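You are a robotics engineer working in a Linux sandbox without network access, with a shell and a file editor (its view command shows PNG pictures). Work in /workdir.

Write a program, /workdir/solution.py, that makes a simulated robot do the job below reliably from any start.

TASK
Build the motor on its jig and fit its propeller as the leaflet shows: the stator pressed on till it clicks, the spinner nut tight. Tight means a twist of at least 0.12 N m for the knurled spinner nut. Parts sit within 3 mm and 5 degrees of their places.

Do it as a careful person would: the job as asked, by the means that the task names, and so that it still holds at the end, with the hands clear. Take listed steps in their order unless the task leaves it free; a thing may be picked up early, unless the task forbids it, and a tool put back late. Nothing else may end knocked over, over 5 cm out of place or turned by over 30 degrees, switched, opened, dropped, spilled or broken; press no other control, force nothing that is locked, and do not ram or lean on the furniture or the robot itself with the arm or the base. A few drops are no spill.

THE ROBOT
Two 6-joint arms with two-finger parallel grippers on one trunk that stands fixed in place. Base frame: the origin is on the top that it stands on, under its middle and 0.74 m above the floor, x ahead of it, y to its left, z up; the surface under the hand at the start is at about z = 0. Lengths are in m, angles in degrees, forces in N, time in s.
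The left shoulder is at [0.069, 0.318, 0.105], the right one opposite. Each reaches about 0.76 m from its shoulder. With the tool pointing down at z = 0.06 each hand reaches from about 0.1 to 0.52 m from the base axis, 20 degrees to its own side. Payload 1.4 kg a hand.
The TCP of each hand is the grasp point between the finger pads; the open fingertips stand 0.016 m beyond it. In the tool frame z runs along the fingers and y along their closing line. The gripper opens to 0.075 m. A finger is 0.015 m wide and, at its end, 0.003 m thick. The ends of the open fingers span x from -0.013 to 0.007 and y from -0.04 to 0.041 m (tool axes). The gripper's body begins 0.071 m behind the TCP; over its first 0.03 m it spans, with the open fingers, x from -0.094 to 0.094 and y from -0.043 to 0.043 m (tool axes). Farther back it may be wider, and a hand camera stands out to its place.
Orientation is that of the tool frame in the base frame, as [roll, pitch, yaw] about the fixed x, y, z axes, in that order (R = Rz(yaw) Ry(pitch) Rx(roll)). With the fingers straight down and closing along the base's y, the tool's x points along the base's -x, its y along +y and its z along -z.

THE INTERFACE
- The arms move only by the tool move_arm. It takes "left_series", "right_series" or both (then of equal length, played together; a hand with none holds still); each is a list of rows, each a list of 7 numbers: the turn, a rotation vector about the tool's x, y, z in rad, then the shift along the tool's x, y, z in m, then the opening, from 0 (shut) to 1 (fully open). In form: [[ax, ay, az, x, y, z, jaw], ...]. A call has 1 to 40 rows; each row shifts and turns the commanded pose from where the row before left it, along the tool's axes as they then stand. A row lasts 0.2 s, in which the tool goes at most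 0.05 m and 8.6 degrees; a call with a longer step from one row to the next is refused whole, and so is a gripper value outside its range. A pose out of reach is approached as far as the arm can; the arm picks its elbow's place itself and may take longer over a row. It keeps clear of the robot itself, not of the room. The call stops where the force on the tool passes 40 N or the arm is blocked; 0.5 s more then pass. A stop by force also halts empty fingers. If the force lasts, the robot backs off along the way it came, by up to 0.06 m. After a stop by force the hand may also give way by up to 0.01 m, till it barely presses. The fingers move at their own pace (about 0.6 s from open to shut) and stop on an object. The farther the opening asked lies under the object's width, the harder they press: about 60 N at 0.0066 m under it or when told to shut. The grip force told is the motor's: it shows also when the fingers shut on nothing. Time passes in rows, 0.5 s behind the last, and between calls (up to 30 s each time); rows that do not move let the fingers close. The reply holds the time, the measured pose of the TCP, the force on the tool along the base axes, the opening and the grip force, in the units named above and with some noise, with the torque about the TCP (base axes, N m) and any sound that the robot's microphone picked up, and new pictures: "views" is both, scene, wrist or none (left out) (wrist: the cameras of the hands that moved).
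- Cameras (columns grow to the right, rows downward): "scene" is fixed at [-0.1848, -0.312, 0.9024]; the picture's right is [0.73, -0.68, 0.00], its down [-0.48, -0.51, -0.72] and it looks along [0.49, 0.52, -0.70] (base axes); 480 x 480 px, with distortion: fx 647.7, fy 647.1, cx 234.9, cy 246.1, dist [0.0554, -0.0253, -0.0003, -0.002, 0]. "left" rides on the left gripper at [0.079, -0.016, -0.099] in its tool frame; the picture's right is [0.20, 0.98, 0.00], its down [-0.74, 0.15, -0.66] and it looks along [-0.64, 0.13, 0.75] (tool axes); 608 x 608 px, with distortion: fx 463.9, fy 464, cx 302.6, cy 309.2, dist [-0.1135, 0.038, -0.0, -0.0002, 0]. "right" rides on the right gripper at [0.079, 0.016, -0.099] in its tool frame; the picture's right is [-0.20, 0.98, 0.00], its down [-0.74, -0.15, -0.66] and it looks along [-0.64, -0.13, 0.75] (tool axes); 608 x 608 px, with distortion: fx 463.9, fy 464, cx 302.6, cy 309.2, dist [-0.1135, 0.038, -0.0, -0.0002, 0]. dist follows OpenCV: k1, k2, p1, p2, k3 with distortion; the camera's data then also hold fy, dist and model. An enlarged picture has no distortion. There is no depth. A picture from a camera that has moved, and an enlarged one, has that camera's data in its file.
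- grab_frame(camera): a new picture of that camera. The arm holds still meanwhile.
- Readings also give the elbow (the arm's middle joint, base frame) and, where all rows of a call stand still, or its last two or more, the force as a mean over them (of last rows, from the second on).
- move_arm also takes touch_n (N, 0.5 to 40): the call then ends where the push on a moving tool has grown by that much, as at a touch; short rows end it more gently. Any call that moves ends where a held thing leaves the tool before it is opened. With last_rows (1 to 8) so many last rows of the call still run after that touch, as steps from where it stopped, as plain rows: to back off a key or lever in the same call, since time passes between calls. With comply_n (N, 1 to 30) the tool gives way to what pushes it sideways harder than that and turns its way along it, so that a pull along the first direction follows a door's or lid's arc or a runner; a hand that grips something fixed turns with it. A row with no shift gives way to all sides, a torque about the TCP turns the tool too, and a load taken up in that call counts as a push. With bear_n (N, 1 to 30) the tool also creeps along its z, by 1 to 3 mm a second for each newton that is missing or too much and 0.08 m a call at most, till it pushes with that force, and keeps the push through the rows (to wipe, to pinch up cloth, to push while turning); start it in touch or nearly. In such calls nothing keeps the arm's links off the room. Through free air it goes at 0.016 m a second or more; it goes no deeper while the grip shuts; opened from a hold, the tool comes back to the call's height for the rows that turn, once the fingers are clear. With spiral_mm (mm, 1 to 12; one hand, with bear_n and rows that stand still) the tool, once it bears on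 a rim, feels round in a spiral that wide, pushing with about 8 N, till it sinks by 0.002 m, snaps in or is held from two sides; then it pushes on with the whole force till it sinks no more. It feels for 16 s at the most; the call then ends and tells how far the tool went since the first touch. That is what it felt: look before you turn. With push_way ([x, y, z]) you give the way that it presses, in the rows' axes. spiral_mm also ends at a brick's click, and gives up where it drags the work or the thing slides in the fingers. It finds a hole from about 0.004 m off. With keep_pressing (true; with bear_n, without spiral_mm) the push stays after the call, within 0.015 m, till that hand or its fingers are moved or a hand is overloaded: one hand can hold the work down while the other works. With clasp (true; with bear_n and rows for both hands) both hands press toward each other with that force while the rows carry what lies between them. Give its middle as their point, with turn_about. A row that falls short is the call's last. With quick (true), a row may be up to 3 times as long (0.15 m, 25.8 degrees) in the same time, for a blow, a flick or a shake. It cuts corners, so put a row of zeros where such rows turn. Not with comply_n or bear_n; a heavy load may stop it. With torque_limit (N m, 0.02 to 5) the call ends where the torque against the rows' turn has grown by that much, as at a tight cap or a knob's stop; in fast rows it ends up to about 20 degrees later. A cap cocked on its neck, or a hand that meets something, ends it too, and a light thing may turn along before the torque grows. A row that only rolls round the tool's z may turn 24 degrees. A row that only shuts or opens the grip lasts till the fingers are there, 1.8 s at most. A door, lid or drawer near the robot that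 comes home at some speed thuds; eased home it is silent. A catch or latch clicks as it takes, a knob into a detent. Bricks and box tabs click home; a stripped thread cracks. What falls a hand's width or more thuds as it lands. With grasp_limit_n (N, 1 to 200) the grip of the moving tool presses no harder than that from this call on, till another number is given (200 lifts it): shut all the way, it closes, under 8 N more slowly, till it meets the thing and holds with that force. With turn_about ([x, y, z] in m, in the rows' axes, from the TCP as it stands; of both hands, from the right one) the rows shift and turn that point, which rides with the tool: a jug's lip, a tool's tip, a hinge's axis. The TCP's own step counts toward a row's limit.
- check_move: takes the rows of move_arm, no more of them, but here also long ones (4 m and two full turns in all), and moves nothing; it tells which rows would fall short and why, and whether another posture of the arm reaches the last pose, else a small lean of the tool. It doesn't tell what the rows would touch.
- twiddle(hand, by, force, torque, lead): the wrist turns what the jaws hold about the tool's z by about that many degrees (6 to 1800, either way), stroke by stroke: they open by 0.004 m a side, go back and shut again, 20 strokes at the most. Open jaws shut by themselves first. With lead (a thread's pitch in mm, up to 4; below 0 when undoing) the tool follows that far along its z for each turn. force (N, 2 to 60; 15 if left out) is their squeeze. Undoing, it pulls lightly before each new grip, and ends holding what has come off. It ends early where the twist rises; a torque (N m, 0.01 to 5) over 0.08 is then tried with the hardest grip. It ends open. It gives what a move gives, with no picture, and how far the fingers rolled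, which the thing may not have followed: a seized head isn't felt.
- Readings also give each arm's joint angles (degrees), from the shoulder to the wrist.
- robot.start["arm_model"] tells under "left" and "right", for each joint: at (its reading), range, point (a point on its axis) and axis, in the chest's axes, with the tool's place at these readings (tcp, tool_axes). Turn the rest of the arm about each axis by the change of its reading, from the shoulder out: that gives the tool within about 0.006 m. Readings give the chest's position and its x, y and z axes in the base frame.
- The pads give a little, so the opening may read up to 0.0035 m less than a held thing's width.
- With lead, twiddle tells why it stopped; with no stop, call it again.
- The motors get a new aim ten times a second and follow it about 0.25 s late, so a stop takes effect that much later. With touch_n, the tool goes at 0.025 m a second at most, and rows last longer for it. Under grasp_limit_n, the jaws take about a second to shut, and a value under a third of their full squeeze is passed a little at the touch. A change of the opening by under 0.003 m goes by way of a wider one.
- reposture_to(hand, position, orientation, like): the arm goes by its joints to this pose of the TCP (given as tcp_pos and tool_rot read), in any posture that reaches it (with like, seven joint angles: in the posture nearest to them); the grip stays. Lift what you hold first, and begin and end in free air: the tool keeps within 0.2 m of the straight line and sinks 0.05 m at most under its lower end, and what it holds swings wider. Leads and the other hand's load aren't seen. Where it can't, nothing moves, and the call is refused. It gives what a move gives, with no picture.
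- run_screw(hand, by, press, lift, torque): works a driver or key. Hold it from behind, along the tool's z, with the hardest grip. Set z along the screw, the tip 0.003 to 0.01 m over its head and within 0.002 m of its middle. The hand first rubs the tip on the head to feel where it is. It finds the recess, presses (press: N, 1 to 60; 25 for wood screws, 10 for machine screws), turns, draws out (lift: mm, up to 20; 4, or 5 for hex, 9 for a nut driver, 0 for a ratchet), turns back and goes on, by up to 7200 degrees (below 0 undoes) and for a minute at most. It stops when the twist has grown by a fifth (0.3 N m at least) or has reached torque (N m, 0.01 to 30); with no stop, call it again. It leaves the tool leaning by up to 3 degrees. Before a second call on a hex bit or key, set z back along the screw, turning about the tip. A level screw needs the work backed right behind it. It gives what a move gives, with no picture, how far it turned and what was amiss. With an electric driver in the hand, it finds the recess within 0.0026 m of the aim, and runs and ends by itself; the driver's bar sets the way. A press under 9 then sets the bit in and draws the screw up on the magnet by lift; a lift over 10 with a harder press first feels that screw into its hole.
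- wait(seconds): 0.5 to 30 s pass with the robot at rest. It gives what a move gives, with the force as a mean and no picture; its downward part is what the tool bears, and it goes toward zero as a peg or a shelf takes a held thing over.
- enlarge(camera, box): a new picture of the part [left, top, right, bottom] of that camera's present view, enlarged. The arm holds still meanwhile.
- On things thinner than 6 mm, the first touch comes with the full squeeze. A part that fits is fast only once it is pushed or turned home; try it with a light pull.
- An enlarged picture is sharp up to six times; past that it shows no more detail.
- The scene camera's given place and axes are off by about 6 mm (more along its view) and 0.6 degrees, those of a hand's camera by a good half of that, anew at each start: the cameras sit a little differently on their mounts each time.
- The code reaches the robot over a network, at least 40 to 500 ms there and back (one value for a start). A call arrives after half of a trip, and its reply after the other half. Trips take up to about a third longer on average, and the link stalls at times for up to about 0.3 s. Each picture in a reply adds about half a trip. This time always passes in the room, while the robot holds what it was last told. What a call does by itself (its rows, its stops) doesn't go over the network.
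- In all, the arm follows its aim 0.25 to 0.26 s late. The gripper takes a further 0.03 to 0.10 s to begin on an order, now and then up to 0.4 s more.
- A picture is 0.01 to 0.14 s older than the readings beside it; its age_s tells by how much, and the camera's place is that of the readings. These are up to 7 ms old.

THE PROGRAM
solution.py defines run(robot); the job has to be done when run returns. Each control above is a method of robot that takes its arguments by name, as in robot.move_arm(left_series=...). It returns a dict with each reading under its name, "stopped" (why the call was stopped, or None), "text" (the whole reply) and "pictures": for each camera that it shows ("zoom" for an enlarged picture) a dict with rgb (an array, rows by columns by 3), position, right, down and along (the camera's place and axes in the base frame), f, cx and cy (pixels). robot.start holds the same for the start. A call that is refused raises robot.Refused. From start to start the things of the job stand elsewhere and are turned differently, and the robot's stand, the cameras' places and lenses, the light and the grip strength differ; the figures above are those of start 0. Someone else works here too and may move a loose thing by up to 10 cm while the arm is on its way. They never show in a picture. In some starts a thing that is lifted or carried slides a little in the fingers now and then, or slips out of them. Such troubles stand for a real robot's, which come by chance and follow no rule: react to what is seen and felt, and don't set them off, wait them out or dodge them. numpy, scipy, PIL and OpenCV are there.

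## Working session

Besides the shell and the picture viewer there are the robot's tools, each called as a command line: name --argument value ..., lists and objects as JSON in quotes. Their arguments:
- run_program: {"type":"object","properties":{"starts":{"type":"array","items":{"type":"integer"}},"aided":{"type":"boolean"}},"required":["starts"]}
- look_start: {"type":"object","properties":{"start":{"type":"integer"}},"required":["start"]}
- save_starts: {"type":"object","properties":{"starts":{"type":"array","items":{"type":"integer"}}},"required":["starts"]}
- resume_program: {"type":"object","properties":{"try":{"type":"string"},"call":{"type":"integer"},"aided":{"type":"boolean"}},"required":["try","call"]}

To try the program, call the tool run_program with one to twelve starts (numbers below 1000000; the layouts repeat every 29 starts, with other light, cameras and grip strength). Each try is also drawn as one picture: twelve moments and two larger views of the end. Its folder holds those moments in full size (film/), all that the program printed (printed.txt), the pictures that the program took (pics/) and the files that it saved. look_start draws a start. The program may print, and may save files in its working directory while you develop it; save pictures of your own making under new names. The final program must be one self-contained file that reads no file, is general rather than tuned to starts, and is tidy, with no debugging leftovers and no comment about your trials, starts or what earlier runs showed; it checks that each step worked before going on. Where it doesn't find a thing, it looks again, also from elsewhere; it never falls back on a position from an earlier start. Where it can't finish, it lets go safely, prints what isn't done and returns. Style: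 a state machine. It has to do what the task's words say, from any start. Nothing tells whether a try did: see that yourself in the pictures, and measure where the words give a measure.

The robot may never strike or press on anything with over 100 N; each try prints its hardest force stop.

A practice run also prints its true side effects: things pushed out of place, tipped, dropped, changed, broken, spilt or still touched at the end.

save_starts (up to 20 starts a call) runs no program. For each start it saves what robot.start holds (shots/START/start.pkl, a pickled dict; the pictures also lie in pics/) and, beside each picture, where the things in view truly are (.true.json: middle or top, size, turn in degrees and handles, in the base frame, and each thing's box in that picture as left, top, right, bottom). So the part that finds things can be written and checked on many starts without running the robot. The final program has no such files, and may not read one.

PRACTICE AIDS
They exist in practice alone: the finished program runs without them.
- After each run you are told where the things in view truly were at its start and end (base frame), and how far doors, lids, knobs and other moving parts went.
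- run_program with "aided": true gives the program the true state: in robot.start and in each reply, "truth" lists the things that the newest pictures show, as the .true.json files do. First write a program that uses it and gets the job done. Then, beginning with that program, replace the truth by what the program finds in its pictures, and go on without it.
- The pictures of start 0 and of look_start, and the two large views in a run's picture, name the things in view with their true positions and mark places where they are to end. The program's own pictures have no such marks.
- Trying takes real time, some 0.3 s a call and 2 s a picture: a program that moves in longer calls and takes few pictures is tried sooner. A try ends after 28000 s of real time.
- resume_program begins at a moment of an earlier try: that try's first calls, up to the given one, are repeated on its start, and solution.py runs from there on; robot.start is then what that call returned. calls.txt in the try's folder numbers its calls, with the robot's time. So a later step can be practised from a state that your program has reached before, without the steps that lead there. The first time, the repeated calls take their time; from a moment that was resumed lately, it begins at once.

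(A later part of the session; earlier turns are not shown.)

```bash
cd /workdir && cat src/c_shapes.py src/e_bench.py
```

```text
# ---------------------------------------------------------------- the gripper

def fingertips():
    """The outline of the fully open fingertips, in the tool's frame."""
    shape = Shape(0.4)
    for side in (-1, 1):
        inward = np.array([0.0, -side, 0.0])
        for start, end, outward, weight in (
                ((4.25, 0.0, 14.7), (-4.05, 0.0, 14.7), inward, 2),
                ((-7.05, 0.0, 13.06), (-20.98, 0.05, -2.3), inward, 1),
                ((5.57, 3.18, 12.7), (5.5, 6.06, -3.3), -inward, 1),
                ((5.05, 0.15, 14.7), (5.05, 0.75, 14.7), UP, 5),
                ((5.25, 1.3, 15.2), (5.25, 1.9, 15.2), UP, 5)):
            ends = [(x, side * (37.5 + y), z) for x, y, z in (start, end)]
            shape.line(*ends, -LIGHT, outward, weight)
    return shape


@lru_cache(maxsize=None)
def gripper(opening):
    """What the fingers, so many millimetres apart, and the palm hide from the hand's camera."""
    shape = Shape(1.0).solid(block((-100, 30), (-100, 100), (-110, -64)))
    tip = [(6, -0.3, 15.8), (-6, -0.3, 15.8), (6, 3.5, 15.8), (-6, 3.5, 15.8)]
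    knee = [(7.5, -0.3, -12), (-29, -0.3, -12), (7.5, 8.5, -12), (-29, 8.5, -12)]
    root = [(13, 0, -66), (-64, 0, -66), (13, 30, -66), (-64, 30, -66)]
    for side in (-1, 1):
        for corners in (tip + knee, knee + root):
            shape.solid(Hull([(x, side * (opening / 2 + y), z) for x, y, z in corners]))
    return shape


@lru_cache(maxsize=None)
def hand_sections(opening):
    """Points on the fingertips, fingers, palm, camera and gripper body, in the tool's frame."""
    def fingers(*layers):
        return [(x, side * (opening / 2 + y), z) for z, back, front, thickness in layers
                for x in np.linspace(back, front, 3) for y in (0, thickness) for side in (-1, 1)]

    sections = (fingers((16, -6, 6, 3.5), (2, -17, 7, 6), (-12, -29, 7.5, 8.5)),
                fingers((-12, -29, 7.5, 8.5), (-32, -55, 9, 12), (-52, -92, 10, 16), (-66, -94, 10, 16)),
                [*product((-90, -44, 2), (-43, 0, 43), (-68, -88)), *product((-95,), (-20, 20), (-110,))],
                [*product((70, 100), (-30, 0, 30), (-92, -121)), *product((0, 35), (-14, 14), (-102, -124))],
                np.vstack([ring(32, z, 6) - (44, 0, 0) for z in (-90, -130, -166)]))
    return [np.array(list(points)) * MM for points in sections]


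WRIST_HOUSING = np.array([(x, y, z - 166) for x in (-78, -143) for z, y, _ in ring(33, 0, 8)]) * MM

# The room about an arm's plate and first joint that the robot keeps the hand out of.
PEDESTAL = (block((-45, 48), (-117, 117), (0, 63)), Barrel(70, 0, 157))


# ---------------------------------------------------------------- the parts, each with z = 0 at its underside

def turned(angle, x, y, z):
    c, s = np.cos(angle * DEG), np.sin(angle * DEG)
    return c * x - s * y, s * x + c * y, z


def square(half):
    return [(half, -half), (half, half), (-half, half), (-half, -half)]


def jig_shape():
    shape = Shape(2.5, 90).outline(square(59.7), 6.6, -LIGHT, side=FAR).flank((42, 10), (42, 32), YELLOW)
    shape.circle(42.0, 34.0, YELLOW, side=FAR).circle(42.1, 34.6, LIGHT, side=NEAR, weight=0.5)
    shape.circle(42.0, 8.0, LIGHT, side=NEAR)
    for at in square(49.5):
        shape.circle(3.86, 8.4, LIGHT, at)
    for angle in range(0, 360, 90):
        shape.flank((2.1, 36), (2.1, 41), -YELLOW, turned(angle, 33, 0, 0)[:2])
    shape.band('cream', 0.8, 22, 35).band('cream', 0.8, 37, 35).band('black', 0.35, 53, 7).band('mat', 0.3, 95, 0)
    shape.patches('black', 0.55, [*ring(62, 7, 4, 45), *ring(66, 7, 4, 33), *ring(66, 7, 4, 57)])
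    return shape.solid(Barrel(41.5, 8, 33.5), block((-59, 59), (-59, 59), (0, 7)))


def foot_shape(rim=ANY, holes=True):
    shape = Shape(1.5, 90).circle(12.47, 27.65).circle(9.71, 27.05).flank((12.47, 14), (12.47, 26))
    shape.circle(14.5, 11.1, side=FAR).flank((14.5, 5), (14.5, 9))
    for angle in range(0, 360, 90):
        hole = turned(angle, 33, 0, 0)[:2]
        if holes:
            shape.circle(2.32, 4, ANY, hole, weight=2)
        shape.circle(6.35, 4, rim, hole, (angle - 85, angle + 85)).circle(21.94, 4, rim, arc=(angle + 22, angle + 68))
        shape.line(turned(angle, 22, -6.5, 4), turned(angle, 33, -6.5, 4), rim)
        shape.line(turned(angle, 33, 6.5, 4), turned(angle, 22, 6.5, 4), rim)
    shape.band('steel', 0.7, 18, 4).band('mat', 0.5, 46, 0)
    shape.patches('steel', 0.7, ring(27, 4, 4)).patches('mat', 0.5, ring(33, 0, 4, 45))
    shape.solid(block((-38, 38), (-6, 6), (0, 3.6)), block((-6, 6), (-38, 38), (0, 3.6)))
    return shape.solid(Barrel(12.1, 0, 27.4, 10.2), Barrel(14.1, 0, 10.8, 10.2), Barrel(21.5, 0, 3.6))


def seat_shape():
    """The jig with the foot on it."""
    return jig_shape().include(foot_shape(-YELLOW, holes=False), 35)


def bearing_shape():
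    shape = Shape(0.6).circle(7.94, 5.85, WARM).circle(5.37, 5.85, -WARM)
    shape.circle(9.14, 6.25, side=FAR).circle(9.42, 0.58, side=NEAR).flank((9.42, 0.6), (9.42, 5.4))
    return shape.band('seal', 0.5, 6.7, 6).band('mat', 0.2, 32, -5).solid(Barrel(9.2, 0, 5.6, 3.8))


def spacer_shape():
    shape = Shape(0.6).circle(9.39, 7.61, YELLOW, side=FAR).circle(9.39, 0.3, YELLOW, side=NEAR)
    shape.circle(6.49, 7.61, side=NEAR).flank((9.29, 0.6), (9.29, 7.3), YELLOW)
    return shape.band('brass', 0.5, 7.8, 8).band('backdrop', 0.5, 16, 4).band('mat', 0.2, 32, -5).solid(Barrel(9.1, 0, 7.4, 6.7))


def stator_shape():
    shape = Shape(1.0, 30).circle(14.75, 14, weight=0.5).circle(12.85, 13.95).circle(12.85, 0.45, side=FAR)
    for angle in range(0, 360, 30):
        shape.line(turned(angle, 22.3, -4, 12.26), turned(angle, 22.3, 4, 12.26), side=NEAR)
        shape.line(turned(angle, 20.5, -3, 13.75), turned(angle, 20.5, 3, 13.75), WARM)
        shape.line(turned(angle, 14.95, 2.5, 13.75), turned(angle, 14.95, -2.5, 13.75), WARM)
    shape.band('copper', 0.5, 17.8, 14).band('mat', 0.3, 32, 0)
    return shape.solid(Barrel(20.0, 0, 13.5, 13.2), Barrel(21.9, 1, 12, 13.2))


def bell_shape():
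    shape = Shape(1.5, 60).circle(27, 31, side=FAR).circle(27, 19.4, side=NEAR).flank((27, 4), (27, 30))
    shape.circle(11.06, 34.8).flank((3.1, 37), (3.1, 53), WARM, weight=2)
    for angle in range(0, 360, 60):
        shape.circle(4.94, 31, ANY, turned(angle, 17.6, 0, 0)[:2])
    shape.band('teal', 0.7, 24.5, 31).band('mat', 0.2, 40, 0)
    return shape.solid(Barrel(26.6, 3, 30.5), Barrel(10.6, 30, 34.4), Barrel(2.6, 33, 54))


# Along a blade: distance from the hub's middle, half the chord, and rise of the high edge.
BLADE = ((14, 5.9, 3.5), (48, 12.4, 4.0), (80, 10.7, 2.5), (107, 7.9, 1.26), (118, 6.2, 0.9), (127, 2.0, 0.3))


def blade_edges():
    return [[(end * side * half, end * out, 5 - side * rise) for out, half, rise in BLADE] for end in (-1, 1) for side in (-1, 1)]


def hub_shape():
    """The propeller, as it is measured from close by."""
    shape = Shape(0.6).circle(11.0, 9.9, side=NEAR).circle(3.33, 9.6)
    for arc in ((-45, 45), (135, 225)):
        shape.circle(11.0, 9.7, -LIGHT, arc=arc, side=FAR).circle(10.85, 0.0, -LIGHT, arc=arc, side=NEAR)
    return shape.solid(Barrel(10.5, 0, 9.5, 3.7))


def propeller_shape():
    shape, edges = Shape(2.5, 180).include(hub_shape(), 0), np.array(blade_edges())
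    for edge in edges:
        for start, end in zip(edge, edge[1:-1]):
            shape.line(start, end, -LIGHT if abs(end[1]) < 110 else ANY, np.array([np.sign(end[0]), 0.0, 0.0]))
    for end in (-1, 1):
        shape.line((-7, end * 107, 5), (7, end * 107, 5), -LIGHT, np.array([0.0, end, 0.0]), weight=3)
    shape.band('black', 0.7, 7.5, 10).band('mat', 0.3, 55, -10)
    shape.patches('black', 0.85, [(0, y, 5) for y in (-95, -75, -50, -25, 25, 50, 75, 95)])
    shape.patches('mat', 0.5, list(product((-22, 22), (-95, -60, 60, 95), (5,))))
    return shape.patches('cream', 0.0, [(0, y, 5) for y in (-120, -112, 112, 120)])


def blades_shape():
    """What the propeller hides."""
    edges = np.array(blade_edges())
    return hub_shape().solid(*(Hull(blade[:, k:k + 2].reshape(-1, 3) * (1.15, 1, 1))
                               for blade in (edges[:2], edges[2:]) for k in range(len(BLADE) - 1)))


def washer_shape():
    shape = Shape(0.6).circle(10.98, 4.65, WARM, side=FAR).circle(10.98, 0.37, WARM, side=NEAR)
    shape.circle(3.23, 4.65, side=NEAR).flank((10.9, 0.6), (10.9, 4.4), WARM)
    return shape.band('red', 0.7, 7, 5).band('mat', 0.2, 32, -5).solid(Barrel(10.6, 0, 4.5, 3.7))


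def nut_shape():
    shape = Shape(0.8).circle(11, 12, side=NEAR).circle(11, 0.0, side=NEAR).flank((11, 1), (11, 11))
    shape.flank((11, 12), (9.14, 17)).flank((9.14, 17), (7.2, 21.5)).circle(2.0, 26.3)
    shape.band('steel', 0.7, 6, 12).band('mat', 0.75, 24, 8).band('mat', 0.6, 32, 8)
    return shape.solid(Barrel(10.5, 0, 11.5), Barrel(8.5, 11, 17), Barrel(6, 17, 21))


class Kind:
    """A kind of part. It is described in millimetres and degrees.

    level: about where its underside lies before it is used.
    width, tips: what the fingers span, and the range of heights over its underside at which they may end.
    mouth, catch: the height of its underside as it meets the motor, and how much lower it is surely on its way.
    lean: how far the hand may lean while fitting it.
    clear, blur: the share of its edges that a picture must show, and how far its height may still be misjudged.
    shape, outline, cover: how it looks from close by and from afar, and what it hides.
    """

    def __init__(self, name, shape, radius, height, level=0, width=0, tips=(0, 0), mouth=0, catch=0, lean=0,
                 clear=0.5, blur=1.5, outline=None, cover=None):
        self.name, self.shape, self.outline, self.cover = name, shape, outline or shape, cover or shape
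        self.radius, self.height, self.level = radius * MM, height * MM, level * MM
        self.width, self.tips, self.leeway = width * MM, np.mean(tips) * MM, np.ptp(tips) / 2 * MM
        self.mouth, self.catch = mouth * MM, catch * MM
        self.lean, self.clear, self.blur = lean * DEG, clear, blur * MM
        self.skin = np.vstack([ring(radius, 0, 6), ring(radius, height, 6)]) * MM


JIG = Kind('jig', jig_shape(), 70, 43, clear=0.4)
SEAT = Kind('jig with the foot', seat_shape(), 56, 63, clear=0.3)
FOOT = Kind('motor foot', foot_shape(), 39.5, 28, width=25, tips=(12, 20), mouth=43, catch=3, lean=15)
BEARING = Kind('bearing', bearing_shape(), 9.5, 6, level=10, width=19, tips=(1.7, 3.7), mouth=63, catch=1, lean=9)
SPACER = Kind('brass spacer', spacer_shape(), 9.5, 8, level=10, width=19, tips=(2.2, 5.6), mouth=63, catch=1.3, lean=9)
STATOR = Kind('stator', stator_shape(), 23, 14, width=45, tips=(0, 7), mouth=62.5, catch=1.5, lean=12)
BELL = Kind('rotor bell', bell_shape(), 27, 54.5, width=54, tips=(12, 22), mouth=63, catch=8, lean=15, clear=0.42)
PROPELLER = Kind('propeller', hub_shape(), 11, 10, level=12, width=22, tips=(0, 7), mouth=91.5, catch=4.5, lean=18,
                 blur=4.0, outline=propeller_shape(), cover=blades_shape())
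WASHER = Kind('red washer', washer_shape(), 11, 5, level=10, width=22, tips=(0, 2.8), mouth=91.5, catch=3, lean=12)
NUT = Kind('spinner nut', nut_shape(), 11, 26, width=22, tips=(2.5, 9.5), mouth=91.5, lean=12, clear=0.62)
PROPELLER.skin = np.vstack([PROPELLER.skin, np.reshape(blade_edges(), (-1, 3)) * MM])
PARTS = (FOOT, BEARING, SPACER, STATOR, BELL, PROPELLER, WASHER, NUT)
RINGS = (BEARING, SPACER, WASHER)

# The leaflet's steps, each with the height of the part's underside when it is home.
STEPS = ((FOOT, 0.035), (BEARING, 0.043), (SPACER, 0.049), (BEARING, 0.057), (STATOR, 0.046),
         (BELL, 0.037), (PROPELLER, 0.072), (WASHER, 0.082), (NUT, 0.087))


# ---------------------------------------------------------------- the bench

CELL = 0.005
CELLS = np.dstack([*np.meshgrid(np.arange(-0.4, 1.0, CELL), np.arange(-1.1, 1.1, CELL), indexing='ij'), np.zeros((280, 440))])
COARSE = CELLS[3::6, 3::6].reshape(-1, 3)
MAST = Hull([*ring(58, 0, 8), *ring(58, 95, 8), *(ring(34, 600, 8) - (170, 0, 0))])
LEAFLET_WIDTH, LEAFLET_PROFILE = 0.42, ((0, 0), (0.141, 0.265), (0.193, 0))


def cell_of(points):
    """Where the points lie in the maps of the bench."""
    index = np.clip(np.rint((points[..., :2] - CELLS[0, 0, :2]) / CELL).astype(int), 0, np.array(CELLS.shape[:2]) - 1)
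    return index[..., 0], index[..., 1]


class Sighting:
    def __init__(self, kind, frame, merit):
        self.kind, self.frame, self.merit = kind, frame, merit

    @property
    def place(self):
        return self.frame[:3, 3]

    @property
    def rank(self):
        """A small thing seen within a large one is likely a bit of it."""
        return self.merit + 2 * self.kind.outline.radius

    def overlaps(self, other):
        return apart(self.place, other.place) < (0.03 if self.kind is other.kind else max(self.kind.radius, other.kind.radius))


class Bench:
    """What the pictures have told about the bench: bare mat, the leaflet, and where things lie.

    doubt is how far a thing may seem to lie off its level, through errors in the cameras' places.
    """

    def __init__(self, doubt):
        self.doubt = doubt
        self.weight, self.mat, self.paper = np.zeros((3, *CELLS.shape[:2]))
        self.bare = np.zeros(CELLS.shape[:2], bool)
        self.searched = np.zeros(len(COARSE))
        self.sightings, self.mistakes, self.leaflet = [], [], None
        self.fence = self.trace_fence()

    def digest(self, view, screens, kinds, farthest=0.62):
        plain = view.in_plain_sight(screens)
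        self.map_ground(view, plain)
        self.searched += (1 - self.searched) * 0.8 * self.coverage(view, view.in_plain_sight(screens, 32))
        for kind in kinds:
            for guess in spot(view, kind.outline, kind.level, plain, farthest):
                if not self.behind_leaflet(guess[None, :3, 3], view.eye)[0]:
                    self.examine(view, screens, kind, guess)

    def examine(self, view, screens, kind, guess):
        shape = kind.outline
        told = any(turning for *_, turning in shape.faces)
        turns = np.array([-1, 0, 1]) * shape.turns[1] if told else shape.turns
        tilt = 0.015 + 2 * self.doubt
        slack = (0.008, 0.008, self.doubt, tilt, tilt, 0.08 if shape.symmetry else 0.001)
        frame, support, share = locate(view, shape, [guess @ upright(0, 0, 0, turn) for turn in turns],
                                       0.003 + shape.radius / 10, slack, screens)
        if support * min(1.0, share / 0.7) > 0.42:
            self.note(Sighting(kind, frame, support - 0.3 * np.linalg.norm(view.eye - frame[:3, 3])))

    def note(self, new):
        """Keep a sighting unless a better one, or a mistake, lies at the same place."""
        rivals = [old for old in self.sightings if old.overlaps(new)]
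        mistakes = [old for old in self.mistakes if old.kind is new.kind and old.overlaps(new)]
        if all(old.rank < new.rank for old in rivals + mistakes):
            self.sightings = [old for old in self.sightings if old not in rivals] + [new]

    def best(self, kind):
        return max((seen for seen in self.sightings if seen.kind is kind), key=lambda seen: seen.merit, default=None)

    def forget(self, place, radius):
        self.sightings = [seen for seen in self.sightings if apart(seen.place, place) > radius]

    def search_anew(self, place):
        self.searched[apart(COARSE, place) < 0.25] = 0

    # -- the ground

    def map_ground(self, view, plain):
        pixels, sight = view.project(CELLS), view.eye - CELLS
        distance = np.linalg.norm(sight, axis=-1)
        weight = view.sample(plain, pixels) * (sight @ view.frame[:3, 2] < -0.5 * distance) * view.eye[2] / distance ** 3
        mat = view.sample(view.paint('mat'), pixels)
        self.weight += weight
        self.mat += weight * mat
        self.paper += weight * view.sample(view.paint('cream'), pixels)
        self.bare = np.where(weight > 8, mat, self.bare | (mat & (weight > 0.2)))
        self.fence = self.trace_fence()

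    def trace_fence(self):
        """The room over the bench as far as it has been seen, and between the arms."""
        solid = cv2.erode(np.uint8(self.mat > 0.5 * self.weight), np.ones((7, 7), np.uint8))
        corners = [*CELLS[::3, ::3][solid[::3, ::3] > 0], *product((0.0, 0.4), (-0.3, 0.3), (0.0,))]
        return ConvexHull(np.array(corners)[:, :2]).equations

    def beyond_fence(self, points):
        return (points[..., :2] @ self.fence[:, :2].T + self.fence[:, 2]).max(-1)

    def room(self):
        """For each cell, how far it is to the nearest place that is not known to be bare mat."""
        bare = cv2.morphologyEx(np.uint8(self.bare), cv2.MORPH_CLOSE, np.ones((2, 2), np.uint8))
        room = cv2.distanceTransform(bare, cv2.DIST_L2, 5) * CELL
        for seen in self.sightings:
            if seen.merit > 0.35:
                room = np.minimum(room, apart(CELLS, seen.place) - seen.kind.radius)
        return room

    def strip_way(self, place):
        """The direction of the strip that a ring lies on, if it does."""
        cells = CELLS[(self.paper > 0.4 * self.weight) & (apart(CELLS, place) < 0.055)]
        if len(cells) < 35 or np.sum(apart(cells, place) < 0.02) < 5:
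            return None
        way = np.linalg.eigh(np.cov(cells[:, :2].T))[1][:, 1]
        return np.arctan2(way[1], way[0])

    def coverage(self, view, plain):
        """How well a view shows each of the coarse cells."""
        sight = view.eye - COARSE
        distance = np.linalg.norm(sight, axis=1)
        shown = view.sample(plain, view.project(COARSE)) & view.shows(view.project(COARSE), 28)
        shown &= (sight @ view.frame[:3, 2] < -0.5 * distance) & (distance < 0.62)
        shown[shown] = ~(self.behind_leaflet(COARSE[shown], view.eye) | MAST.hides(COARSE[shown], view.eye))
        return shown * np.clip((0.66 - distance) / 0.2, 0, 1)

    # -- the leaflet

    def behind_leaflet(self, points, eye):
        return self.leaflet.hides(points, eye) if self.leaflet else np.zeros(len(points), bool)

    def find_leaflet(self, jig):
        """Look in the maps for its lower edge, with mat before it and at its ends and paper behind it."""
        mat, paper = (cv2.blur(share / (self.weight + 0.05), (3, 3)) for share in (self.mat, self.paper))
        near = [cv2.dilate(np.uint8(share > 0.5), np.ones((7, 7), np.uint8)) > 0 for share in (mat, paper)]
        middles = CELLS[::2, ::2][(near[0] & near[1] & (apart(CELLS, jig) < 0.5))[::2, ::2]]
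        if not len(middles):
            return False
        along = np.linspace(-0.47, 0.47, 15) * LEAFLET_WIDTH
        before = np.array([(-0.015, y, 0) for y in along])
        behind = np.array([(x, y, 0) for x in (0.015, 0.04) for y in along])
        beside = np.array([(0.008, side * (LEAFLET_WIDTH / 2 + y), 0) for side in (-1, 1) for y in (0.012, 0.03, 0.05)])
        yaws, scores = np.arange(-100, 101, 2) * DEG, []
        for yaw in yaws:
            front, back, ends = (cell_of(middles[:, None] + points @ spin(UP * yaw).T) for points in (before, behind, beside))
            scores.append(mat[front].mean(1) * (paper - mat)[back].mean(1) + 0.1 * (mat - paper)[ends].mean(1))
        scores = np.array(scores)
        if scores.max() < 0.4:
            return False
        corners = [(x, side * LEAFLET_WIDTH / 2, z) for x, z in LEAFLET_PROFILE for side in (-1, 1)]
        likely = [carry(upright(*middles[k], yaws[row]), corners) for row, k in np.argwhere(scores > scores.max() - 0.012)]
        self.leaflet = Hull(np.vstack(likely) / MM)
        self.sightings = [seen for seen in self.sightings if self.leaflet.gap(seen.place + UP * 0.02) > 0]
        return True
```

```bash
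cd /workdir && for s in 31 32 35 36 38 39; do echo "=== $s"; grep -n -E "TROUBLE|UNCOVER|END" runs/028_start$s/out.txt | cut -c1-220; done
```

```text
=== 31
76: 155.1 !! TROUBLE GRASP the motor foot is not to be seen where it should be 
529: 788.3 !! TROUBLE FIT the spinner nut does not slip on 
535: 797.1 !! TROUBLE RELAY the right arm was stopped: stopped in row 4 (right hand): the held thing left the tool; the commanded pose is now the measured one 
662: 957.8 !! TROUBLE FIND the spinner nut is not to be found 
665: 967.6 END cpu 129
=== 32
346: 504.9 == UNCOVER spinner nut
456: 810.4 !! TROUBLE BRACE the fingertips do not rest on the bell 
459: 812.0 !! TROUBLE RECOVER the right arm was stopped: stopped in row 5 (right hand): the held thing left the tool; the commanded pose is now the measured one 
486: 883.8 !! TROUBLE BRACE the fingertips do not rest on the bell 
489: 885.9 !! TROUBLE RECOVER the right arm was stopped: stopped in row 7 (right hand): the held thing left the tool; the commanded pose is now the measured one 
504: 928.6 !! TROUBLE BRACE the fingertips do not rest on the bell 
507: 930.8 !! TROUBLE RECOVER the right arm was stopped: stopped in row 8 (right hand): the held thing left the tool; the commanded pose is now the measured one 
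522: 972.9 !! TROUBLE BRACE the right arm was stopped: stopped in row 10 (right hand): the force on the tool passed its limit at 40 N (the readings are from after the stop); the commanded pose is now the measured one 
581:1046.2 !! TROUBLE BRACE the fingertips do not rest on the bell 
584:1048.5 !! TROUBLE RECOVER the right arm was stopped: stopped in row 8 (right hand): the held thing left the tool; the commanded pose is now the measured one 
593:1059.9 END cpu 97
=== 35
52: 120.6 !! TROUBLE GRASP the right arm has come too near to the robot itself 
417: 710.6 == UNCOVER spinner nut
547:1051.5 !! TROUBLE ALIGN the left arm was stopped: stopped in row 5 (left hand): the held thing left the tool; the commanded pose is now the measured one 
570:1109.6 END cpu 102
=== 36
419: 699.7 == UNCOVER spinner nut
548:1043.5 !! TROUBLE ALIGN the right arm was stopped: stopped in row 5 (right hand): the held thing left the tool; the commanded pose is now the measured one 
571:1096.7 END cpu 103
=== 38
195: 324.0 !! TROUBLE FIT the left arm was stopped: stopped in row 7 (left hand): the held thing left the tool; the commanded pose is now the measured one 
210: 337.8 !! TROUBLE CHECK the stator is not to be seen on the motor 
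227: 361.1 !! TROUBLE GRASP the stator is not to be seen where it should be 
411: 602.9 == UNCOVER spinner nut
521: 920.5 !! TROUBLE BRACE the fingertips do not rest on the bell 
524: 922.3 !! TROUBLE RECOVER the right arm was stopped: stopped in row 6 (right hand): the held thing left the tool; the commanded pose is now the measured one 
544: 976.1 !! TROUBLE TIGHTEN the left arm has come too near to the robot itself 
571:1059.5 !! TROUBLE BRACE the fingertips do not rest on the bell 
574:1061.5 !! TROUBLE RECOVER the right arm was stopped: stopped in row 7 (right hand): the held thing left the tool; the commanded pose is now the measured one 
589:1109.2 !! TROUBLE BRACE the fingertips do not rest on the bell 
616:1188.2 !! TROUBLE BRACE the fingertips do not rest on the bell 
619:1190.1 !! TROUBLE RECOVER the right arm was stopped: stopped in row 7 (right hand): the held thing left the tool; the commanded pose is now the measured one 
634:1236.9 !! TROUBLE BRACE the fingertips do not rest on the bell 
637:1252.0 END cpu 118
=== 39
304: 550.9 !! TROUBLE GRASP the rotor bell is not to be seen where it should be 
388: 682.7 !! TROUBLE GRASP the rotor bell is not to be seen between the fingers 
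652:1229.2 !! TROUBLE BRACE the fingertips do not rest on the bell 
655:1231.0 !! TROUBLE RECOVER the left arm was stopped: stopped in row 6 (left hand): the held thing left the tool; the commanded pose is now the measured one 
670:1271.5 !! TROUBLE BRACE the fingertips do not rest on the bell 
673:1273.5 !! TROUBLE RECOVER the left arm was stopped: stopped in row 7 (left hand): the held thing left the tool; the commanded pose is now the measured one 
688:1316.9 !! TROUBLE BRACE the fingertips do not rest on the bell 
691:1319.0 !! TROUBLE RECOVER the left arm was stopped: stopped in row 7 (left hand): the held thing left the tool; the commanded pose is now the measured one 
706:1360.0 !! TROUBLE BRACE the fingertips do not rest on the bell 
709:1362.0 !! TROUBLE RECOVER the left arm was stopped: stopped in row 7 (left hand): the held thing left the tool; the commanded pose is now the measured one 
724:1403.5 !! TROUBLE BRACE the fingertips do not rest on the bell 
727:1405.6 !! TROUBLE FINISH the left arm was stopped: stopped in row 7 (left hand): the held thing left the tool; the commanded pose is now the measured one 
730:1413.1 END cpu 147
```

```bash
cd /workdir && grep -n -A60 -m1 "== BRACE" runs/028_start32/out.txt | grep -v "^.*#[0-9]" | cut -c1-330; echo; grep -n -E "bear|press|wedge" runs/028_start3[2589]/out.txt runs/028_start36/out.txt | grep -v bearing | cut -c1-420 | head -70
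```

```text
432: 748.6 == BRACE spinner nut
433- 750.0    route left 0 stops to [243.7 255.5 177.2] crowd 0.0 slack 5.6
437- 754.2    blades [281.9 245.3  73.9] [-0.9 -0.8] 26.2
438- 754.2    route left 0 stops to [283.1 245.2 146. ] crowd 0.0 slack 3.2
442- 769.5    closed [-0.3  0.4 20.7] w 20.8 51.0
443- 776.0    reply left  F [ 1.8 -1.5  4.1] T [-0.01, 0.0, 0.05] roll -50.4
444- 778.1    nut turned 117.5 False total 1579
445- 779.2    route left 0 stops to [243.3 255.2 177.3] crowd 0.0 slack 5.2
449- 782.9    blades [282.4 245.5  75.1] [-0.4  1.7] -91.2
450- 782.9    route left 0 stops to [295.7 427.8 295.1] crowd 0.0 slack 2.9
451- 788.9    route right 2 stops to [261.6 190.1 123.9] crowd 0.0 slack 2.9
454- 796.3    route right 0 stops to [280.6 164.   97.9] crowd 0.0 slack 37.8
455- 810.4    reply right  F [ -5.  -18.6   6.8] T [0.02, -0.19, 0.14] roll -12.0
456- 810.4 !! TROUBLE BRACE the fingertips do not rest on the bell 
457- 810.4 == RECOVER spinner nut
458- 812.0    reply right stopped in row 5 (right hand): the held thing left the tool; the commanded pose is now the measured one F [-1.6 -2.5  0.5] T [0.04, -0.02, 0.01] roll -12.3
459- 812.0 !! TROUBLE RECOVER the right arm was stopped: stopped in row 5 (right hand): the held thing left the tool; the commanded pose is now the measured one 
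460- 812.0 == RECOVER spinner nut
461- 815.7 == BRACE spinner nut
462- 816.8    route right 2 stops to [ 314.5 -349.1  286.2] crowd 0.0 slack 2.9
463- 824.3    route left 0 stops to [254.2 266.1 179. ] crowd 0.0 slack 6.5
467- 829.1    blades [284.6 247.4  74.1] [-1.4  1.4] -65.0
468- 829.1    route left 0 stops to [284.8 246.4 146.3] crowd 0.0 slack 3.2
472- 843.8    closed [-0.2  0.1 23.2] w 20.0 50.9
473- 848.7    reply left  F [ 1.3 -1.2  4.8] T [-0.03, -0.02, 0.05] roll -13.2
474- 850.7    nut turned 27.8 False total 1579
475- 851.8    route left 0 stops to [254.8 266.  178.7] crowd 0.0 slack 5.5
479- 854.9    blades [284.4 247.4  73.6] [-0.7  2.7] 87.3
480- 854.9    route left 0 stops to [295.7 427.8 295.1] crowd 0.0 slack 2.9
481- 862.6    route right 2 stops to [256.7 194.5 125. ] crowd 0.0 slack 2.9
484- 870.0    route right 0 stops to [278.5 165.8  97.9] crowd 0.0 slack 35.2
485- 883.8    reply right  F [ -4.8 -23.7   9.5] T [0.02, -0.24, 0.17] roll -11.8
486- 883.8 !! TROUBLE BRACE the fingertips do not rest on the bell 
487- 883.8 == RECOVER spinner nut
488- 885.9    reply right stopped in row 7 (right hand): the held thing left the tool; the commanded pose is now the measured one F [-0.5 -0.3  0.8] T [-0.03, -0.01, -0.01] roll -12.4
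489- 885.9 !! TROUBLE RECOVER the right arm was stopped: stopped in row 7 (right hand): the held thing left the tool; the commanded pose is now the measured one 
490- 885.9 == RECOVER spinner nut
491- 889.6 == BRACE spinner nut
492- 890.7    route right 2 stops to [ 314.5 -349.1  286.2] crowd 0.0 slack 2.9

runs/028_start32/out.txt:32:  76.8    #13 about left [ 75. -10.   0.  88.  82.  90.  -0.] leaflet True nut[348  85]0.37 bear[334 536]0.55 spac[329 509]0.69 wash[326 406]0.74 stat[415 550]0.45 nut[398 228]0.80 bear[330 458]0.60 bell[406 162]0.78 prop[341 -30]0.64
runs/028_start32/out.txt:36:  89.9    #14 about right [  90.   -9.    0.   75.   82.   90. -112.] leaflet True nut[348  85]0.37 bear[334 536]0.55 spac[329 509]0.69 wash[326 406]0.74 stat[415 550]0.45 nut[398 228]0.80 bear[330 458]0.60 bell[406 162]0.78 prop[341 -30]0.64
runs/028_start32/out.txt:40: 101.3    #15 about left [-60. -10.   0.  88.  82.  90.   0.] leaflet True nut[348  85]0.37 wash[326 406]0.74 nut[398 228]0.80 bear[330 458]0.60 bell[406 162]0.78 prop[341 -30]0.64 bear[325 539]0.62 spac[328 507]0.87 stat[413 550]0.61 nut[160 581]0.39 nut[132 594]0.45
runs/028_start32/out.txt:43: 105.5    #16 about left [-90. -10.   0. 103.  82.  90.   0.] leaflet True nut[348  85]0.37 wash[326 406]0.74 nut[398 228]0.80 bear[330 458]0.60 bell[406 162]0.78 prop[341 -30]0.64 bear[325 539]0.62 spac[328 507]0.87 stat[413 550]0.61 foot[132 575]0.79
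runs/028_start32/out.txt:50: 109.7    #17 about left [-76.   9.   0.  94.  79.  92.  -1.] leaflet True nut[348  85]0.37 wash[326 406]0.74 nut[398 228]0.80 bear[330 458]0.60 bell[406 162]0.78 prop[341 -30]0.64 bear[325 539]0.62 spac[328 507]0.87 stat[413 550]0.61 foot[133 575]0.79
runs/028_start32/out.txt:85: 156.4    #35 about left [-43.  18.   0.  83.  76.  91.  -1.] leaflet True nut[348  85]0.37 wash[326 406]0.74 nut[398 228]0.80 bell[406 162]0.78 prop[341 -30]0.64 spac[328 507]0.87 bear[329 539]0.74 bear[326 453]0.76 stat[413 547]0.70
runs/028_start32/out.txt:119: 202.4    #53 about left [-38.  21.   0.  79.  82.  91.  -1.] leaflet True nut[348  85]0.37 wash[326 406]0.74 nut[398 228]0.80 bell[406 162]0.78 prop[341 -30]0.64 bear[325 454]0.76 spac[326 506]0.76 stat[413 549]0.70
runs/028_start32/out.txt:152: 247.2    #70 about left [-31.  13.   0.  88.  80.  91.  -1.] leaflet True nut[348  85]0.37 nut[398 228]0.80 bell[406 162]0.78 prop[341 -30]0.64 stat[413 549]0.70 bear[325 454]0.75 wash[326 402]0.78
runs/028_start35/out.txt:32:  76.3    #13 about right [-15. -10.   0. 103.  82.  90.   0.] leaflet True stat[135 -26]0.75 wash[325  60]0.82 nut[  90 -214]0.36 bell[ 253 -237]0.72 bear[316 115]0.56 prop[ 340 -371]0.67 nut[ 348 -216]0.76
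runs/028_start35/out.txt:36:  84.5    #14 about left [ 15. -10.   0.  88.  82.  90. 112.] leaflet True stat[135 -26]0.75 wash[325  60]0.82 nut[  90 -214]0.36 bell[ 253 -237]0.72 prop[ 340 -371]0.67 nut[ 348 -216]0.76 bear[310 222]0.66 bear[312 118]0.75 spac[311 170]0.73
runs/028_start35/out.txt:39:  95.5    #15 about left [  90.  -10.    0.   88.   82.   90. -112.] leaflet True stat[135 -26]0.75 wash[325  60]0.82 nut[  90 -214]0.36 bell[ 253 -237]0.72 prop[ 340 -371]0.67 nut[ 348 -216]0.76 bear[310 222]0.66 bear[312 118]0.75 spac[311 170]0.73 foot[ 14 114]0.75
runs/028_start35/out.txt:46: 111.3    #16 about right [87. 27.  0. 70. 74. 87. -8.] leaflet True stat[135 -26]0.75 wash[325  60]0.82 nut[  90 -214]0.36 bell[ 253 -237]0.72 prop[ 340 -371]0.67 nut[ 348 -216]0.76 bear[310 222]0.66 bear[312 118]0.75 spac[311 170]0.73 foot[ 15 123]0.47
runs/028_start35/out.txt:59: 136.3    #18 about left [ 96. -31.   0. 124.  73.  88.  50.] leaflet True stat[135 -26]0.75 wash[325  60]0.82 nut[  90 -214]0.36 bell[ 253 -237]0.72 prop[ 340 -371]0.67 nut[ 348 -216]0.76 bear[310 222]0.66 bear[312 118]0.75 spac[311 170]0.73 foot[ 13 112]0.81
runs/028_start35/out.txt:98: 199.8    #39 about left [37. 13.  0. 89. 75. 89. -2.] leaflet True stat[135 -26]0.75 wash[325  60]0.82 nut[  90 -214]0.36 bell[ 253 -237]0.72 prop[ 340 -371]0.67 nut[ 348 -216]0.76 bear[314 216]0.73 bear[315 112]0.63 spac[315 164]0.78
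runs/028_start35/out.txt:115: 245.1    #46 about right [67. 20.  0. 82. 75. 89.  0.] leaflet True stat[135 -26]0.75 wash[325  60]0.82 nut[  90 -214]0.36 bell[ 253 -237]0.72 prop[ 340 -371]0.67 nut[ 348 -216]0.76 bear[314 216]0.73 bear[202  44]0.74 spac[323 173]0.79
runs/028_start35/out.txt:149: 292.8    #64 about left [27.  9.  0. 93. 75. 89. -2.] leaflet True stat[135 -26]0.75 wash[325  60]0.82 nut[  90 -214]0.36 bell[ 253 -237]0.72 prop[ 340 -371]0.67 nut[ 348 -216]0.76 bear[314 216]0.73 spac[315 165]0.77
runs/028_start35/out.txt:166: 337.1    #71 about right [80. 20.  0. 82. 74. 89.  0.] leaflet True stat[135 -26]0.75 nut[  90 -214]0.36 bell[ 253 -237]0.72 prop[ 340 -371]0.67 nut[ 348 -216]0.76 bear[314 216]0.73 spac[124  69]0.81 wash[326  65]0.86
runs/028_start35/out.txt:199: 383.2    #88 about left [ 19.   4.   0. 100.  74.  89.  -2.] leaflet True stat[135 -26]0.75 nut[  90 -214]0.36 bell[ 253 -237]0.72 prop[ 340 -371]0.67 nut[ 348 -216]0.76 wash[326  65]0.86 bear[312 218]0.68
runs/028_start35/out.txt:216: 428.1    #95 about right [67. 20.  0. 81. 74. 88.  0.] leaflet True stat[135 -26]0.75 nut[  90 -214]0.36 bell[ 253 -237]0.72 prop[ 340 -371]0.67 nut[ 348 -216]0.76 wash[326  65]0.86 bear[202  43]0.77
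runs/028_start35/out.txt:528:1008.8    wedge tips [-11.8  15.3  46.7] r 19.3 dip 34.6 roll 0.1 low 25.2 w 35.1 F [-10.4, 20.8, 10.5] T [0.1, -0.11, 0.0] stroke [-18. -31. -86.]
runs/028_start35/out.txt:537:1037.2    wedge tips [-10.4  15.1  43.9] r 18.3 dip 35.5 roll 1.9 low 23.9 w 37.0 F [-8.6, 20.8, 9.9] T [0.06, -0.18, -0.48] stroke [-18. -31. -86.]
runs/028_start35/out.txt:538:1037.2    wedge tips [-10.4  15.1  43.9] r 18.3 dip 35.5 roll 1.9 low 23.9 w 37.0 F [-8.6, 20.8, 9.9] T [0.06, -0.18, -0.48] stroke [-18. -31. -86.]
runs/028_start35/out.txt:544:1049.8    wedge tips [-10.4  15.1  43.9] r 18.3 dip 35.6 roll 1.9 low 24.2 w 36.5 F [-10.0, 21.3, 11.3] T [0.1, -0.17, -0.45] stroke [-18. -31. -86.]
runs/028_start38/out.txt:32:  75.3    #13 about left [ 75. -10.   0.  88.  82.  90.   0.] leaflet True spac[284 466]0.62 bear[285 410]0.55 wash[287 360]0.72 nut[290  87]0.65 bell[363 -20]0.75 prop[295 -77]0.63
runs/028_start38/out.txt:36:  88.6    #14 about right [  90.  -10.    0.   88.   82.   90. -112.] leaflet True spac[284 466]0.62 bear[285 410]0.55 wash[287 360]0.72 nut[290  87]0.65 bell[363 -20]0.75 prop[295 -77]0.63
runs/028_start38/out.txt:40: 103.9    #15 about left [-60. -10.   0.  88.  82.  90. 112.] leaflet True bear[285 410]0.55 wash[287 360]0.72 nut[290  87]0.65 bell[363 -20]0.75 prop[295 -77]0.63 bear[284 507]0.55 spac[283 454]0.76 stat[303 616]0.60
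runs/028_start38/out.txt:43: 108.2    #16 about left [-90. -10.   0. 103.  82.  90. 112.] leaflet True bear[285 410]0.55 wash[287 360]0.72 nut[290  87]0.65 bell[363 -20]0.75 prop[295 -77]0.63 bear[284 507]0.55 spac[283 454]0.76 stat[303 616]0.60 foot[134 507]0.74
runs/028_start38/out.txt:50: 116.1    #17 about left [-72.  -4.   0. 107.  80.  90.   1.] leaflet True bear[285 410]0.55 wash[287 360]0.72 nut[290  87]0.65 bell[363 -20]0.75 prop[295 -77]0.63 spac[283 454]0.76 stat[303 616]0.60 foot[134 508]0.77 bear[285 505]0.81
runs/028_start38/out.txt:85: 162.2    #35 about left [-44.  14.   0.  88.  82.  90.   1.] leaflet True bear[285 410]0.55 wash[287 360]0.72 nut[290  87]0.65 bell[363 -20]0.75 prop[295 -77]0.63 spac[283 454]0.76 bear[283 506]0.77 stat[303 617]0.68
runs/028_start38/out.txt:119: 207.6    #53 about left [-36.   7.   0.  96.  80.  90.   1.] leaflet True wash[287 360]0.72 nut[290  87]0.65 bell[363 -20]0.75 prop[295 -77]0.63 stat[303 617]0.68 bear[280 403]0.74 spac[282 456]0.77
runs/028_start38/out.txt:151: 252.0    #70 about left [-26.   1.   0. 102.  81.  90.   1.] leaflet True nut[290  87]0.65 bell[363 -20]0.75 prop[295 -77]0.63 stat[303 617]0.68 bear[280 404]0.74 wash[280 351]0.83
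runs/028_start38/out.txt:539: 969.5    wedge tips [ -6.  -17.2  54.4] r 18.2 dip 34.2 roll 4.4 low 30.1 w 34.3 F [-3.3, -23.9, 10.8] T [0.2, -0.04, 0.16] stroke [-18. 105.  55.]
runs/028_start39/out.txt:32:  78.5    #13 about right [-30. -10.   0.  88.  82.  90. 112.] leaflet True prop[ 397 -422]0.59 bear[370 170]0.57 foot[280 -26]0.79 stat[159 -28]0.73 bear[367  68]0.50 spac[365  99]0.54 bell[ 170 -142]0.72 wash[369  11]0.82 nut[ 170 -505]0.44
runs/028_start39/out.txt:35:  85.4    #14 about right [ 75. -10.   0.  88.  82.  91. 112.] leaflet True prop[ 397 -422]0.59 bear[370 170]0.57 foot[280 -26]0.79 stat[159 -28]0.73 bear[367  68]0.50 spac[365  99]0.54 bell[ 170 -142]0.72 wash[369  11]0.82 nut[ 170 -505]0.44
runs/028_start39/out.txt:39:  94.2    #15 about left [ 15. -10.   0.  88.  82.  90.   0.] leaflet True prop[ 397 -422]0.59 foot[280 -26]0.79 stat[159 -28]0.73 spac[365  99]0.54 bell[ 170 -142]0.72 wash[369  11]0.82 nut[ 170 -505]0.44 bear[371 169]0.58 bear[372  64]0.60
runs/028_start39/out.txt:42: 102.3    #16 about left [  90.  -10.    0.   88.   82.   90. -112.] leaflet True prop[ 397 -422]0.59 foot[280 -26]0.79 stat[159 -28]0.73 spac[365  99]0.54 bell[ 170 -142]0.72 wash[369  11]0.82 nut[ 170 -505]0.44 bear[371 169]0.58 bear[372  64]0.60
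runs/028_start39/out.txt:46: 117.5    #17 about right [-75. -10.   0. 104.  82.  90. 112.] leaflet True prop[ 397 -422]0.59 foot[280 -26]0.79 stat[159 -28]0.73 spac[365  99]0.54 bell[ 170 -142]0.72 wash[369  11]0.82 nut[ 170 -505]0.44 bear[371 169]0.58 bear[372  64]0.60
runs/028_start39/out.txt:49: 123.7    #18 about right [-75. -10.   0.  88.  82.  90.  -0.] leaflet True prop[ 397 -422]0.59 foot[280 -26]0.79 stat[159 -28]0.73 spac[365  99]0.54 bell[ 170 -142]0.72 wash[369  11]0.82 nut[ 170 -505]0.44 bear[371 169]0.58 bear[372  64]0.60
runs/028_start39/out.txt:52: 133.8    #19 about right [  75.  -10.    0.   88.   82.   90. -112.] leaflet True prop[ 397 -422]0.59 foot[280 -26]0.79 stat[159 -28]0.73 spac[365  99]0.54 bell[ 170 -142]0.72 wash[369  11]0.82 nut[ 170 -505]0.44 bear[371 169]0.58 bear[372  64]0.60
runs/028_start39/out.txt:55: 140.3    #20 about right [ -30.  -10.    0.   88.   82.   90. -112.] leaflet True prop[ 397 -422]0.59 foot[280 -26]0.79 stat[159 -28]0.73 spac[365  99]0.54 bell[ 170 -142]0.72 wash[369  11]0.82 nut[ 170 -505]0.44 bear[371 169]0.58 bear[372  64]0.60
runs/028_start39/out.txt:59: 151.2    #21 about left [-15. -10.   0.  88.  82.  90. 112.] leaflet True prop[ 397 -422]0.59 foot[280 -26]0.79 stat[159 -28]0.73 spac[365  99]0.54 bell[ 170 -142]0.72 wash[369  11]0.82 nut[ 170 -505]0.44 bear[371 169]0.58 bear[372  64]0.60
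runs/028_start39/out.txt:62: 163.3    #22 about left [  75.  -10.    0.   88.   82.   90. -112.] leaflet True prop[ 397 -422]0.59 foot[280 -26]0.79 stat[159 -28]0.73 spac[365  99]0.54 wash[369  11]0.82 nut[ 170 -505]0.44 bear[371 169]0.58 bear[372  64]0.60 bell[ 169 -142]0.75
runs/028_start39/out.txt:66: 179.7    #23 about right [-105.  -10.    0.  103.   82.   90.  112.] leaflet True prop[ 397 -422]0.59 foot[280 -26]0.79 stat[159 -28]0.73 spac[365  99]0.54 wash[369  11]0.82 nut[ 170 -505]0.44 bear[371 169]0.58 bear[372  64]0.60 bell[ 169 -142]0.75
runs/028_start39/out.txt:69: 185.2    #24 about right [-30. -10.   0. 103.  82.  90. 112.] leaflet True prop[ 397 -422]0.59 foot[280 -26]0.79 stat[159 -28]0.73 spac[365  99]0.54 wash[369  11]0.82 bear[371 169]0.58 bear[372  64]0.60 bell[ 169 -142]0.75 nut[ 168 -501]0.52
runs/028_start39/out.txt:75: 193.2    #25 about right [50. 24.  0. 75. 81. 88.  2.] leaflet True prop[ 397 -422]0.59 stat[159 -28]0.73 spac[365  99]0.54 wash[369  11]0.82 bear[371 169]0.58 bell[ 169 -142]0.75 nut[ 168 -501]0.52 foot[278 -25]0.80 bear[368  67]0.61
runs/028_start39/out.txt:109: 234.1    #43 about right [48. 34.  0. 61. 70. 88.  2.] leaflet True prop[ 397 -422]0.59 stat[159 -28]0.73 spac[365  99]0.54 wash[369  11]0.82 bear[371 169]0.58 bell[ 169 -142]0.75 nut[ 168 -501]0.52 bear[367  64]0.72
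runs/028_start39/out.txt:147: 295.3    #63 about left [33. 27.  0. 72. 79. 88.  1.] leaflet True prop[ 397 -422]0.59 stat[159 -28]0.73 wash[369  11]0.82 bell[ 169 -142]0.75 nut[ 168 -501]0.52 bear[367 166]0.73
runs/028_start39/out.txt:166: 341.9    #71 about right [53. 23.  0. 80. 79. 88.  2.] leaflet True prop[ 397 -422]0.59 stat[159 -28]0.73 wash[369  11]0.82 bell[ 169 -142]0.75 nut[ 168 -501]0.52 bear[367 166]0.73 spac[266 -19]0.72
runs/028_start39/out.txt:202: 390.3    #90 about left [23. 19.  0. 83. 76. 88.  1.] leaflet True prop[ 397 -422]0.59 stat[159 -28]0.73 wash[369  11]0.82 bell[ 169 -142]0.75 nut[ 168 -501]0.52 bear[369 168]0.69
runs/028_start39/out.txt:219: 442.0    #97 about right [63. 31.  0. 68. 82. 88.  2.] leaflet True prop[ 397 -422]0.59 stat[159 -28]0.73 bell[ 169 -142]0.75 nut[ 168 -501]0.52 bear[218  39]0.73 wash[371  12]0.83
runs/028_start36/out.txt:32:  77.0    #13 about left [  75.  -10.    0.   88.   82.   90. -112.] leaflet True bear[379 416]0.48 spac[380 366]0.61 wash[380 262]0.74 bear[383 311]0.59 foot[163 125]0.66 nut[412  -4]0.65 stat[445  65]0.59
runs/028_start36/out.txt:36:  88.4    #14 about right [  0. -10.   0.  89.  82.  90.   0.] leaflet True bear[379 416]0.48 spac[380 366]0.61 wash[380 262]0.74 bear[383 311]0.59 foot[163 125]0.66 nut[412  -4]0.65 stat[445  65]0.59 prop[ 392 -173]0.48 nut[ 388 -294]0.40
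runs/028_start36/out.txt:39:  96.8    #15 about right [  75.  -10.    0.   88.   82.   90. -112.] leaflet True bear[379 416]0.48 spac[380 366]0.61 wash[380 262]0.74 bear[383 311]0.59 nut[412  -4]0.65 stat[445  65]0.59 prop[ 392 -173]0.48 nut[ 388 -294]0.40 foot[164 125]0.75
runs/028_start36/out.txt:43: 108.4    #16 about left [-30. -10.   0. 103.  82.  90.   0.] leaflet True wash[380 262]0.74 nut[412  -4]0.65 stat[445  65]0.59 prop[ 392 -173]0.48 nut[ 388 -294]0.40 foot[164 125]0.75 bear[380 413]0.52 bear[379 307]0.62 spac[382 360]0.80
runs/028_start36/out.txt:46: 111.9    #17 about left [-30. -10.   0.  88.  82.  90.  -0.] leaflet True wash[380 262]0.74 nut[412  -4]0.65 stat[445  65]0.59 prop[ 392 -173]0.48 nut[ 388 -294]0.40 foot[164 125]0.75 bear[379 307]0.62 spac[382 360]0.80 bear[380 412]0.57
runs/028_start36/out.txt:50: 118.6    #18 about right [  0. -10.   0. 103.  82.  90.   0.] leaflet True wash[380 262]0.74 nut[412  -4]0.65 stat[445  65]0.59 nut[ 388 -294]0.40 foot[164 125]0.75 bear[379 307]0.62 spac[382 360]0.80 bear[380 412]0.57 prop[ 392 -170]0.57
runs/028_start36/out.txt:53: 127.3    #19 about right [  90.  -10.    0.   88.   82.   90. -112.] leaflet True wash[380 262]0.74 nut[412  -4]0.65 stat[445  65]0.59 nut[ 388 -294]0.40 foot[164 125]0.75 bear[379 307]0.62 spac[382 360]0.80 bear[380 412]0.57 prop[ 392 -170]0.57
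runs/028_start36/out.txt:57: 143.1    #20 about left [-75. -10.   0. 103.  82.  90. 112.] leaflet True wash[380 262]0.74 nut[412  -4]0.65 stat[445  65]0.59 nut[ 388 -294]0.40 foot[164 125]0.75 bear[379 307]0.62 spac[382 360]0.80 bear[380 412]0.57 prop[ 392 -170]0.57
runs/028_start36/out.txt:60: 146.9    #21 about left [-90. -10.   0.  88.  82.  90. 112.] leaflet True wash[380 262]0.74 nut[412  -4]0.65 stat[445  65]0.59 nut[ 388 -294]0.40 foot[164 125]0.75 bear[379 307]0.62 spac[382 360]0.80 bear[380 412]0.57 prop[ 392 -170]0.57
runs/028_start36/out.txt:64: 157.5    #22 about right [-45. -10.   0. 103.  82.  90.  -0.] leaflet True wash[380 262]0.74 nut[412  -4]0.65 stat[445  65]0.59 nut[ 388 -294]0.40 foot[164 125]0.75 bear[379 307]0.62 spac[382 360]0.80 bear[380 412]0.57 prop[ 392 -170]0.57
runs/028_start36/out.txt:67: 162.3    #23 about right [ 15. -10.   0.  89.  82.  90. 112.] leaflet True wash[380 262]0.74 nut[412  -4]0.65 stat[445  65]0.59 nut[ 388 -294]0.40 foot[164 125]0.75 bear[379 307]0.62 spac[382 360]0.80 bear[380 412]0.57 prop[ 392 -170]0.57 bell[ 533 -205]0.70
runs/028_start36/out.txt:74: 172.5    #24 about left [ 60.  -8.   0. 111.  80.  92.  -0.] leaflet True wash[380 262]0.74 nut[412  -4]0.65 stat[445  65]0.59 nut[ 388 -294]0.40 bear[379 307]0.62 spac[382 360]0.80 bear[380 412]0.57 prop[ 392 -170]0.57 bell[ 533 -205]0.70 foot[163 124]0.76
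runs/028_start36/out.txt:111: 221.6    #44 about left [-1. 17.  0. 84. 82. 92. -0.] leaflet True nut[412  -4]0.65 stat[445  65]0.59 nut[ 388 -294]0.40 spac[382 360]0.80 prop[ 392 -170]0.57 bell[ 533 -205]0.70 bear[377 414]0.71 bear[376 308]0.70 wash[378 255]0.79
runs/028_start36/out.txt:144: 267.9    #62 about left [-10.  19.   0.  83.  82.  92.  -0.] leaflet True nut[412  -4]0.65 stat[445  65]0.59 nut[ 388 -294]0.40 prop[ 392 -170]0.57 bell[ 533 -205]0.70 wash[378 255]0.79 bear[377 412]0.72 spac[378 360]0.79
runs/028_start36/out.txt:179: 317.7    #81 about left [-19.  14.   0.  87.  77.  91.  -0.] leaflet True nut[412  -4]0.65 stat[445  65]0.59 nut[ 388 -294]0.40 prop[ 392 -170]0.57 bell[ 533 -205]0.70 wash[378 255]0.79 bear[378 411]0.66
runs/028_start36/out.txt:529:1003.0    wedge tips [-13.1 -15.2  47.7] r 20.1 dip 34.1 roll -0.0 low 25.2 w 34.7 F [-12.1, -18.3, 11.0] T [0.16, -0.16, 0.04] stroke [-18.  90.  50.]
runs/028_start36/out.txt:538:1030.2    wedge tips [-12.7 -15.1  47.3] r 19.7 dip 34.6 roll -0.1 low 26.0 w 35.3 F [-13.7, -18.6, 12.0] T [0.19, -0.14, 0.05] stroke [-18.  90.  50.]
runs/028_start36/out.txt:539:1030.2    wedge tips [-12.7 -15.1  47.3] r 19.7 dip 34.6 roll -0.1 low 26.0 w 35.3 F [-13.7, -18.6, 12.0] T [0.19, -0.14, 0.05] stroke [-18.  90.  50.]
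runs/028_start36/out.txt:545:1041.8    wedge tips [-12.5 -15.1  47.2] r 19.6 dip 34.7 roll -0.4 low 26.0 w 35.2 F [-13.5, -19.3, 12.0] T [0.15, -0.13, 0.08] stroke [-18.  90.  50.]
```

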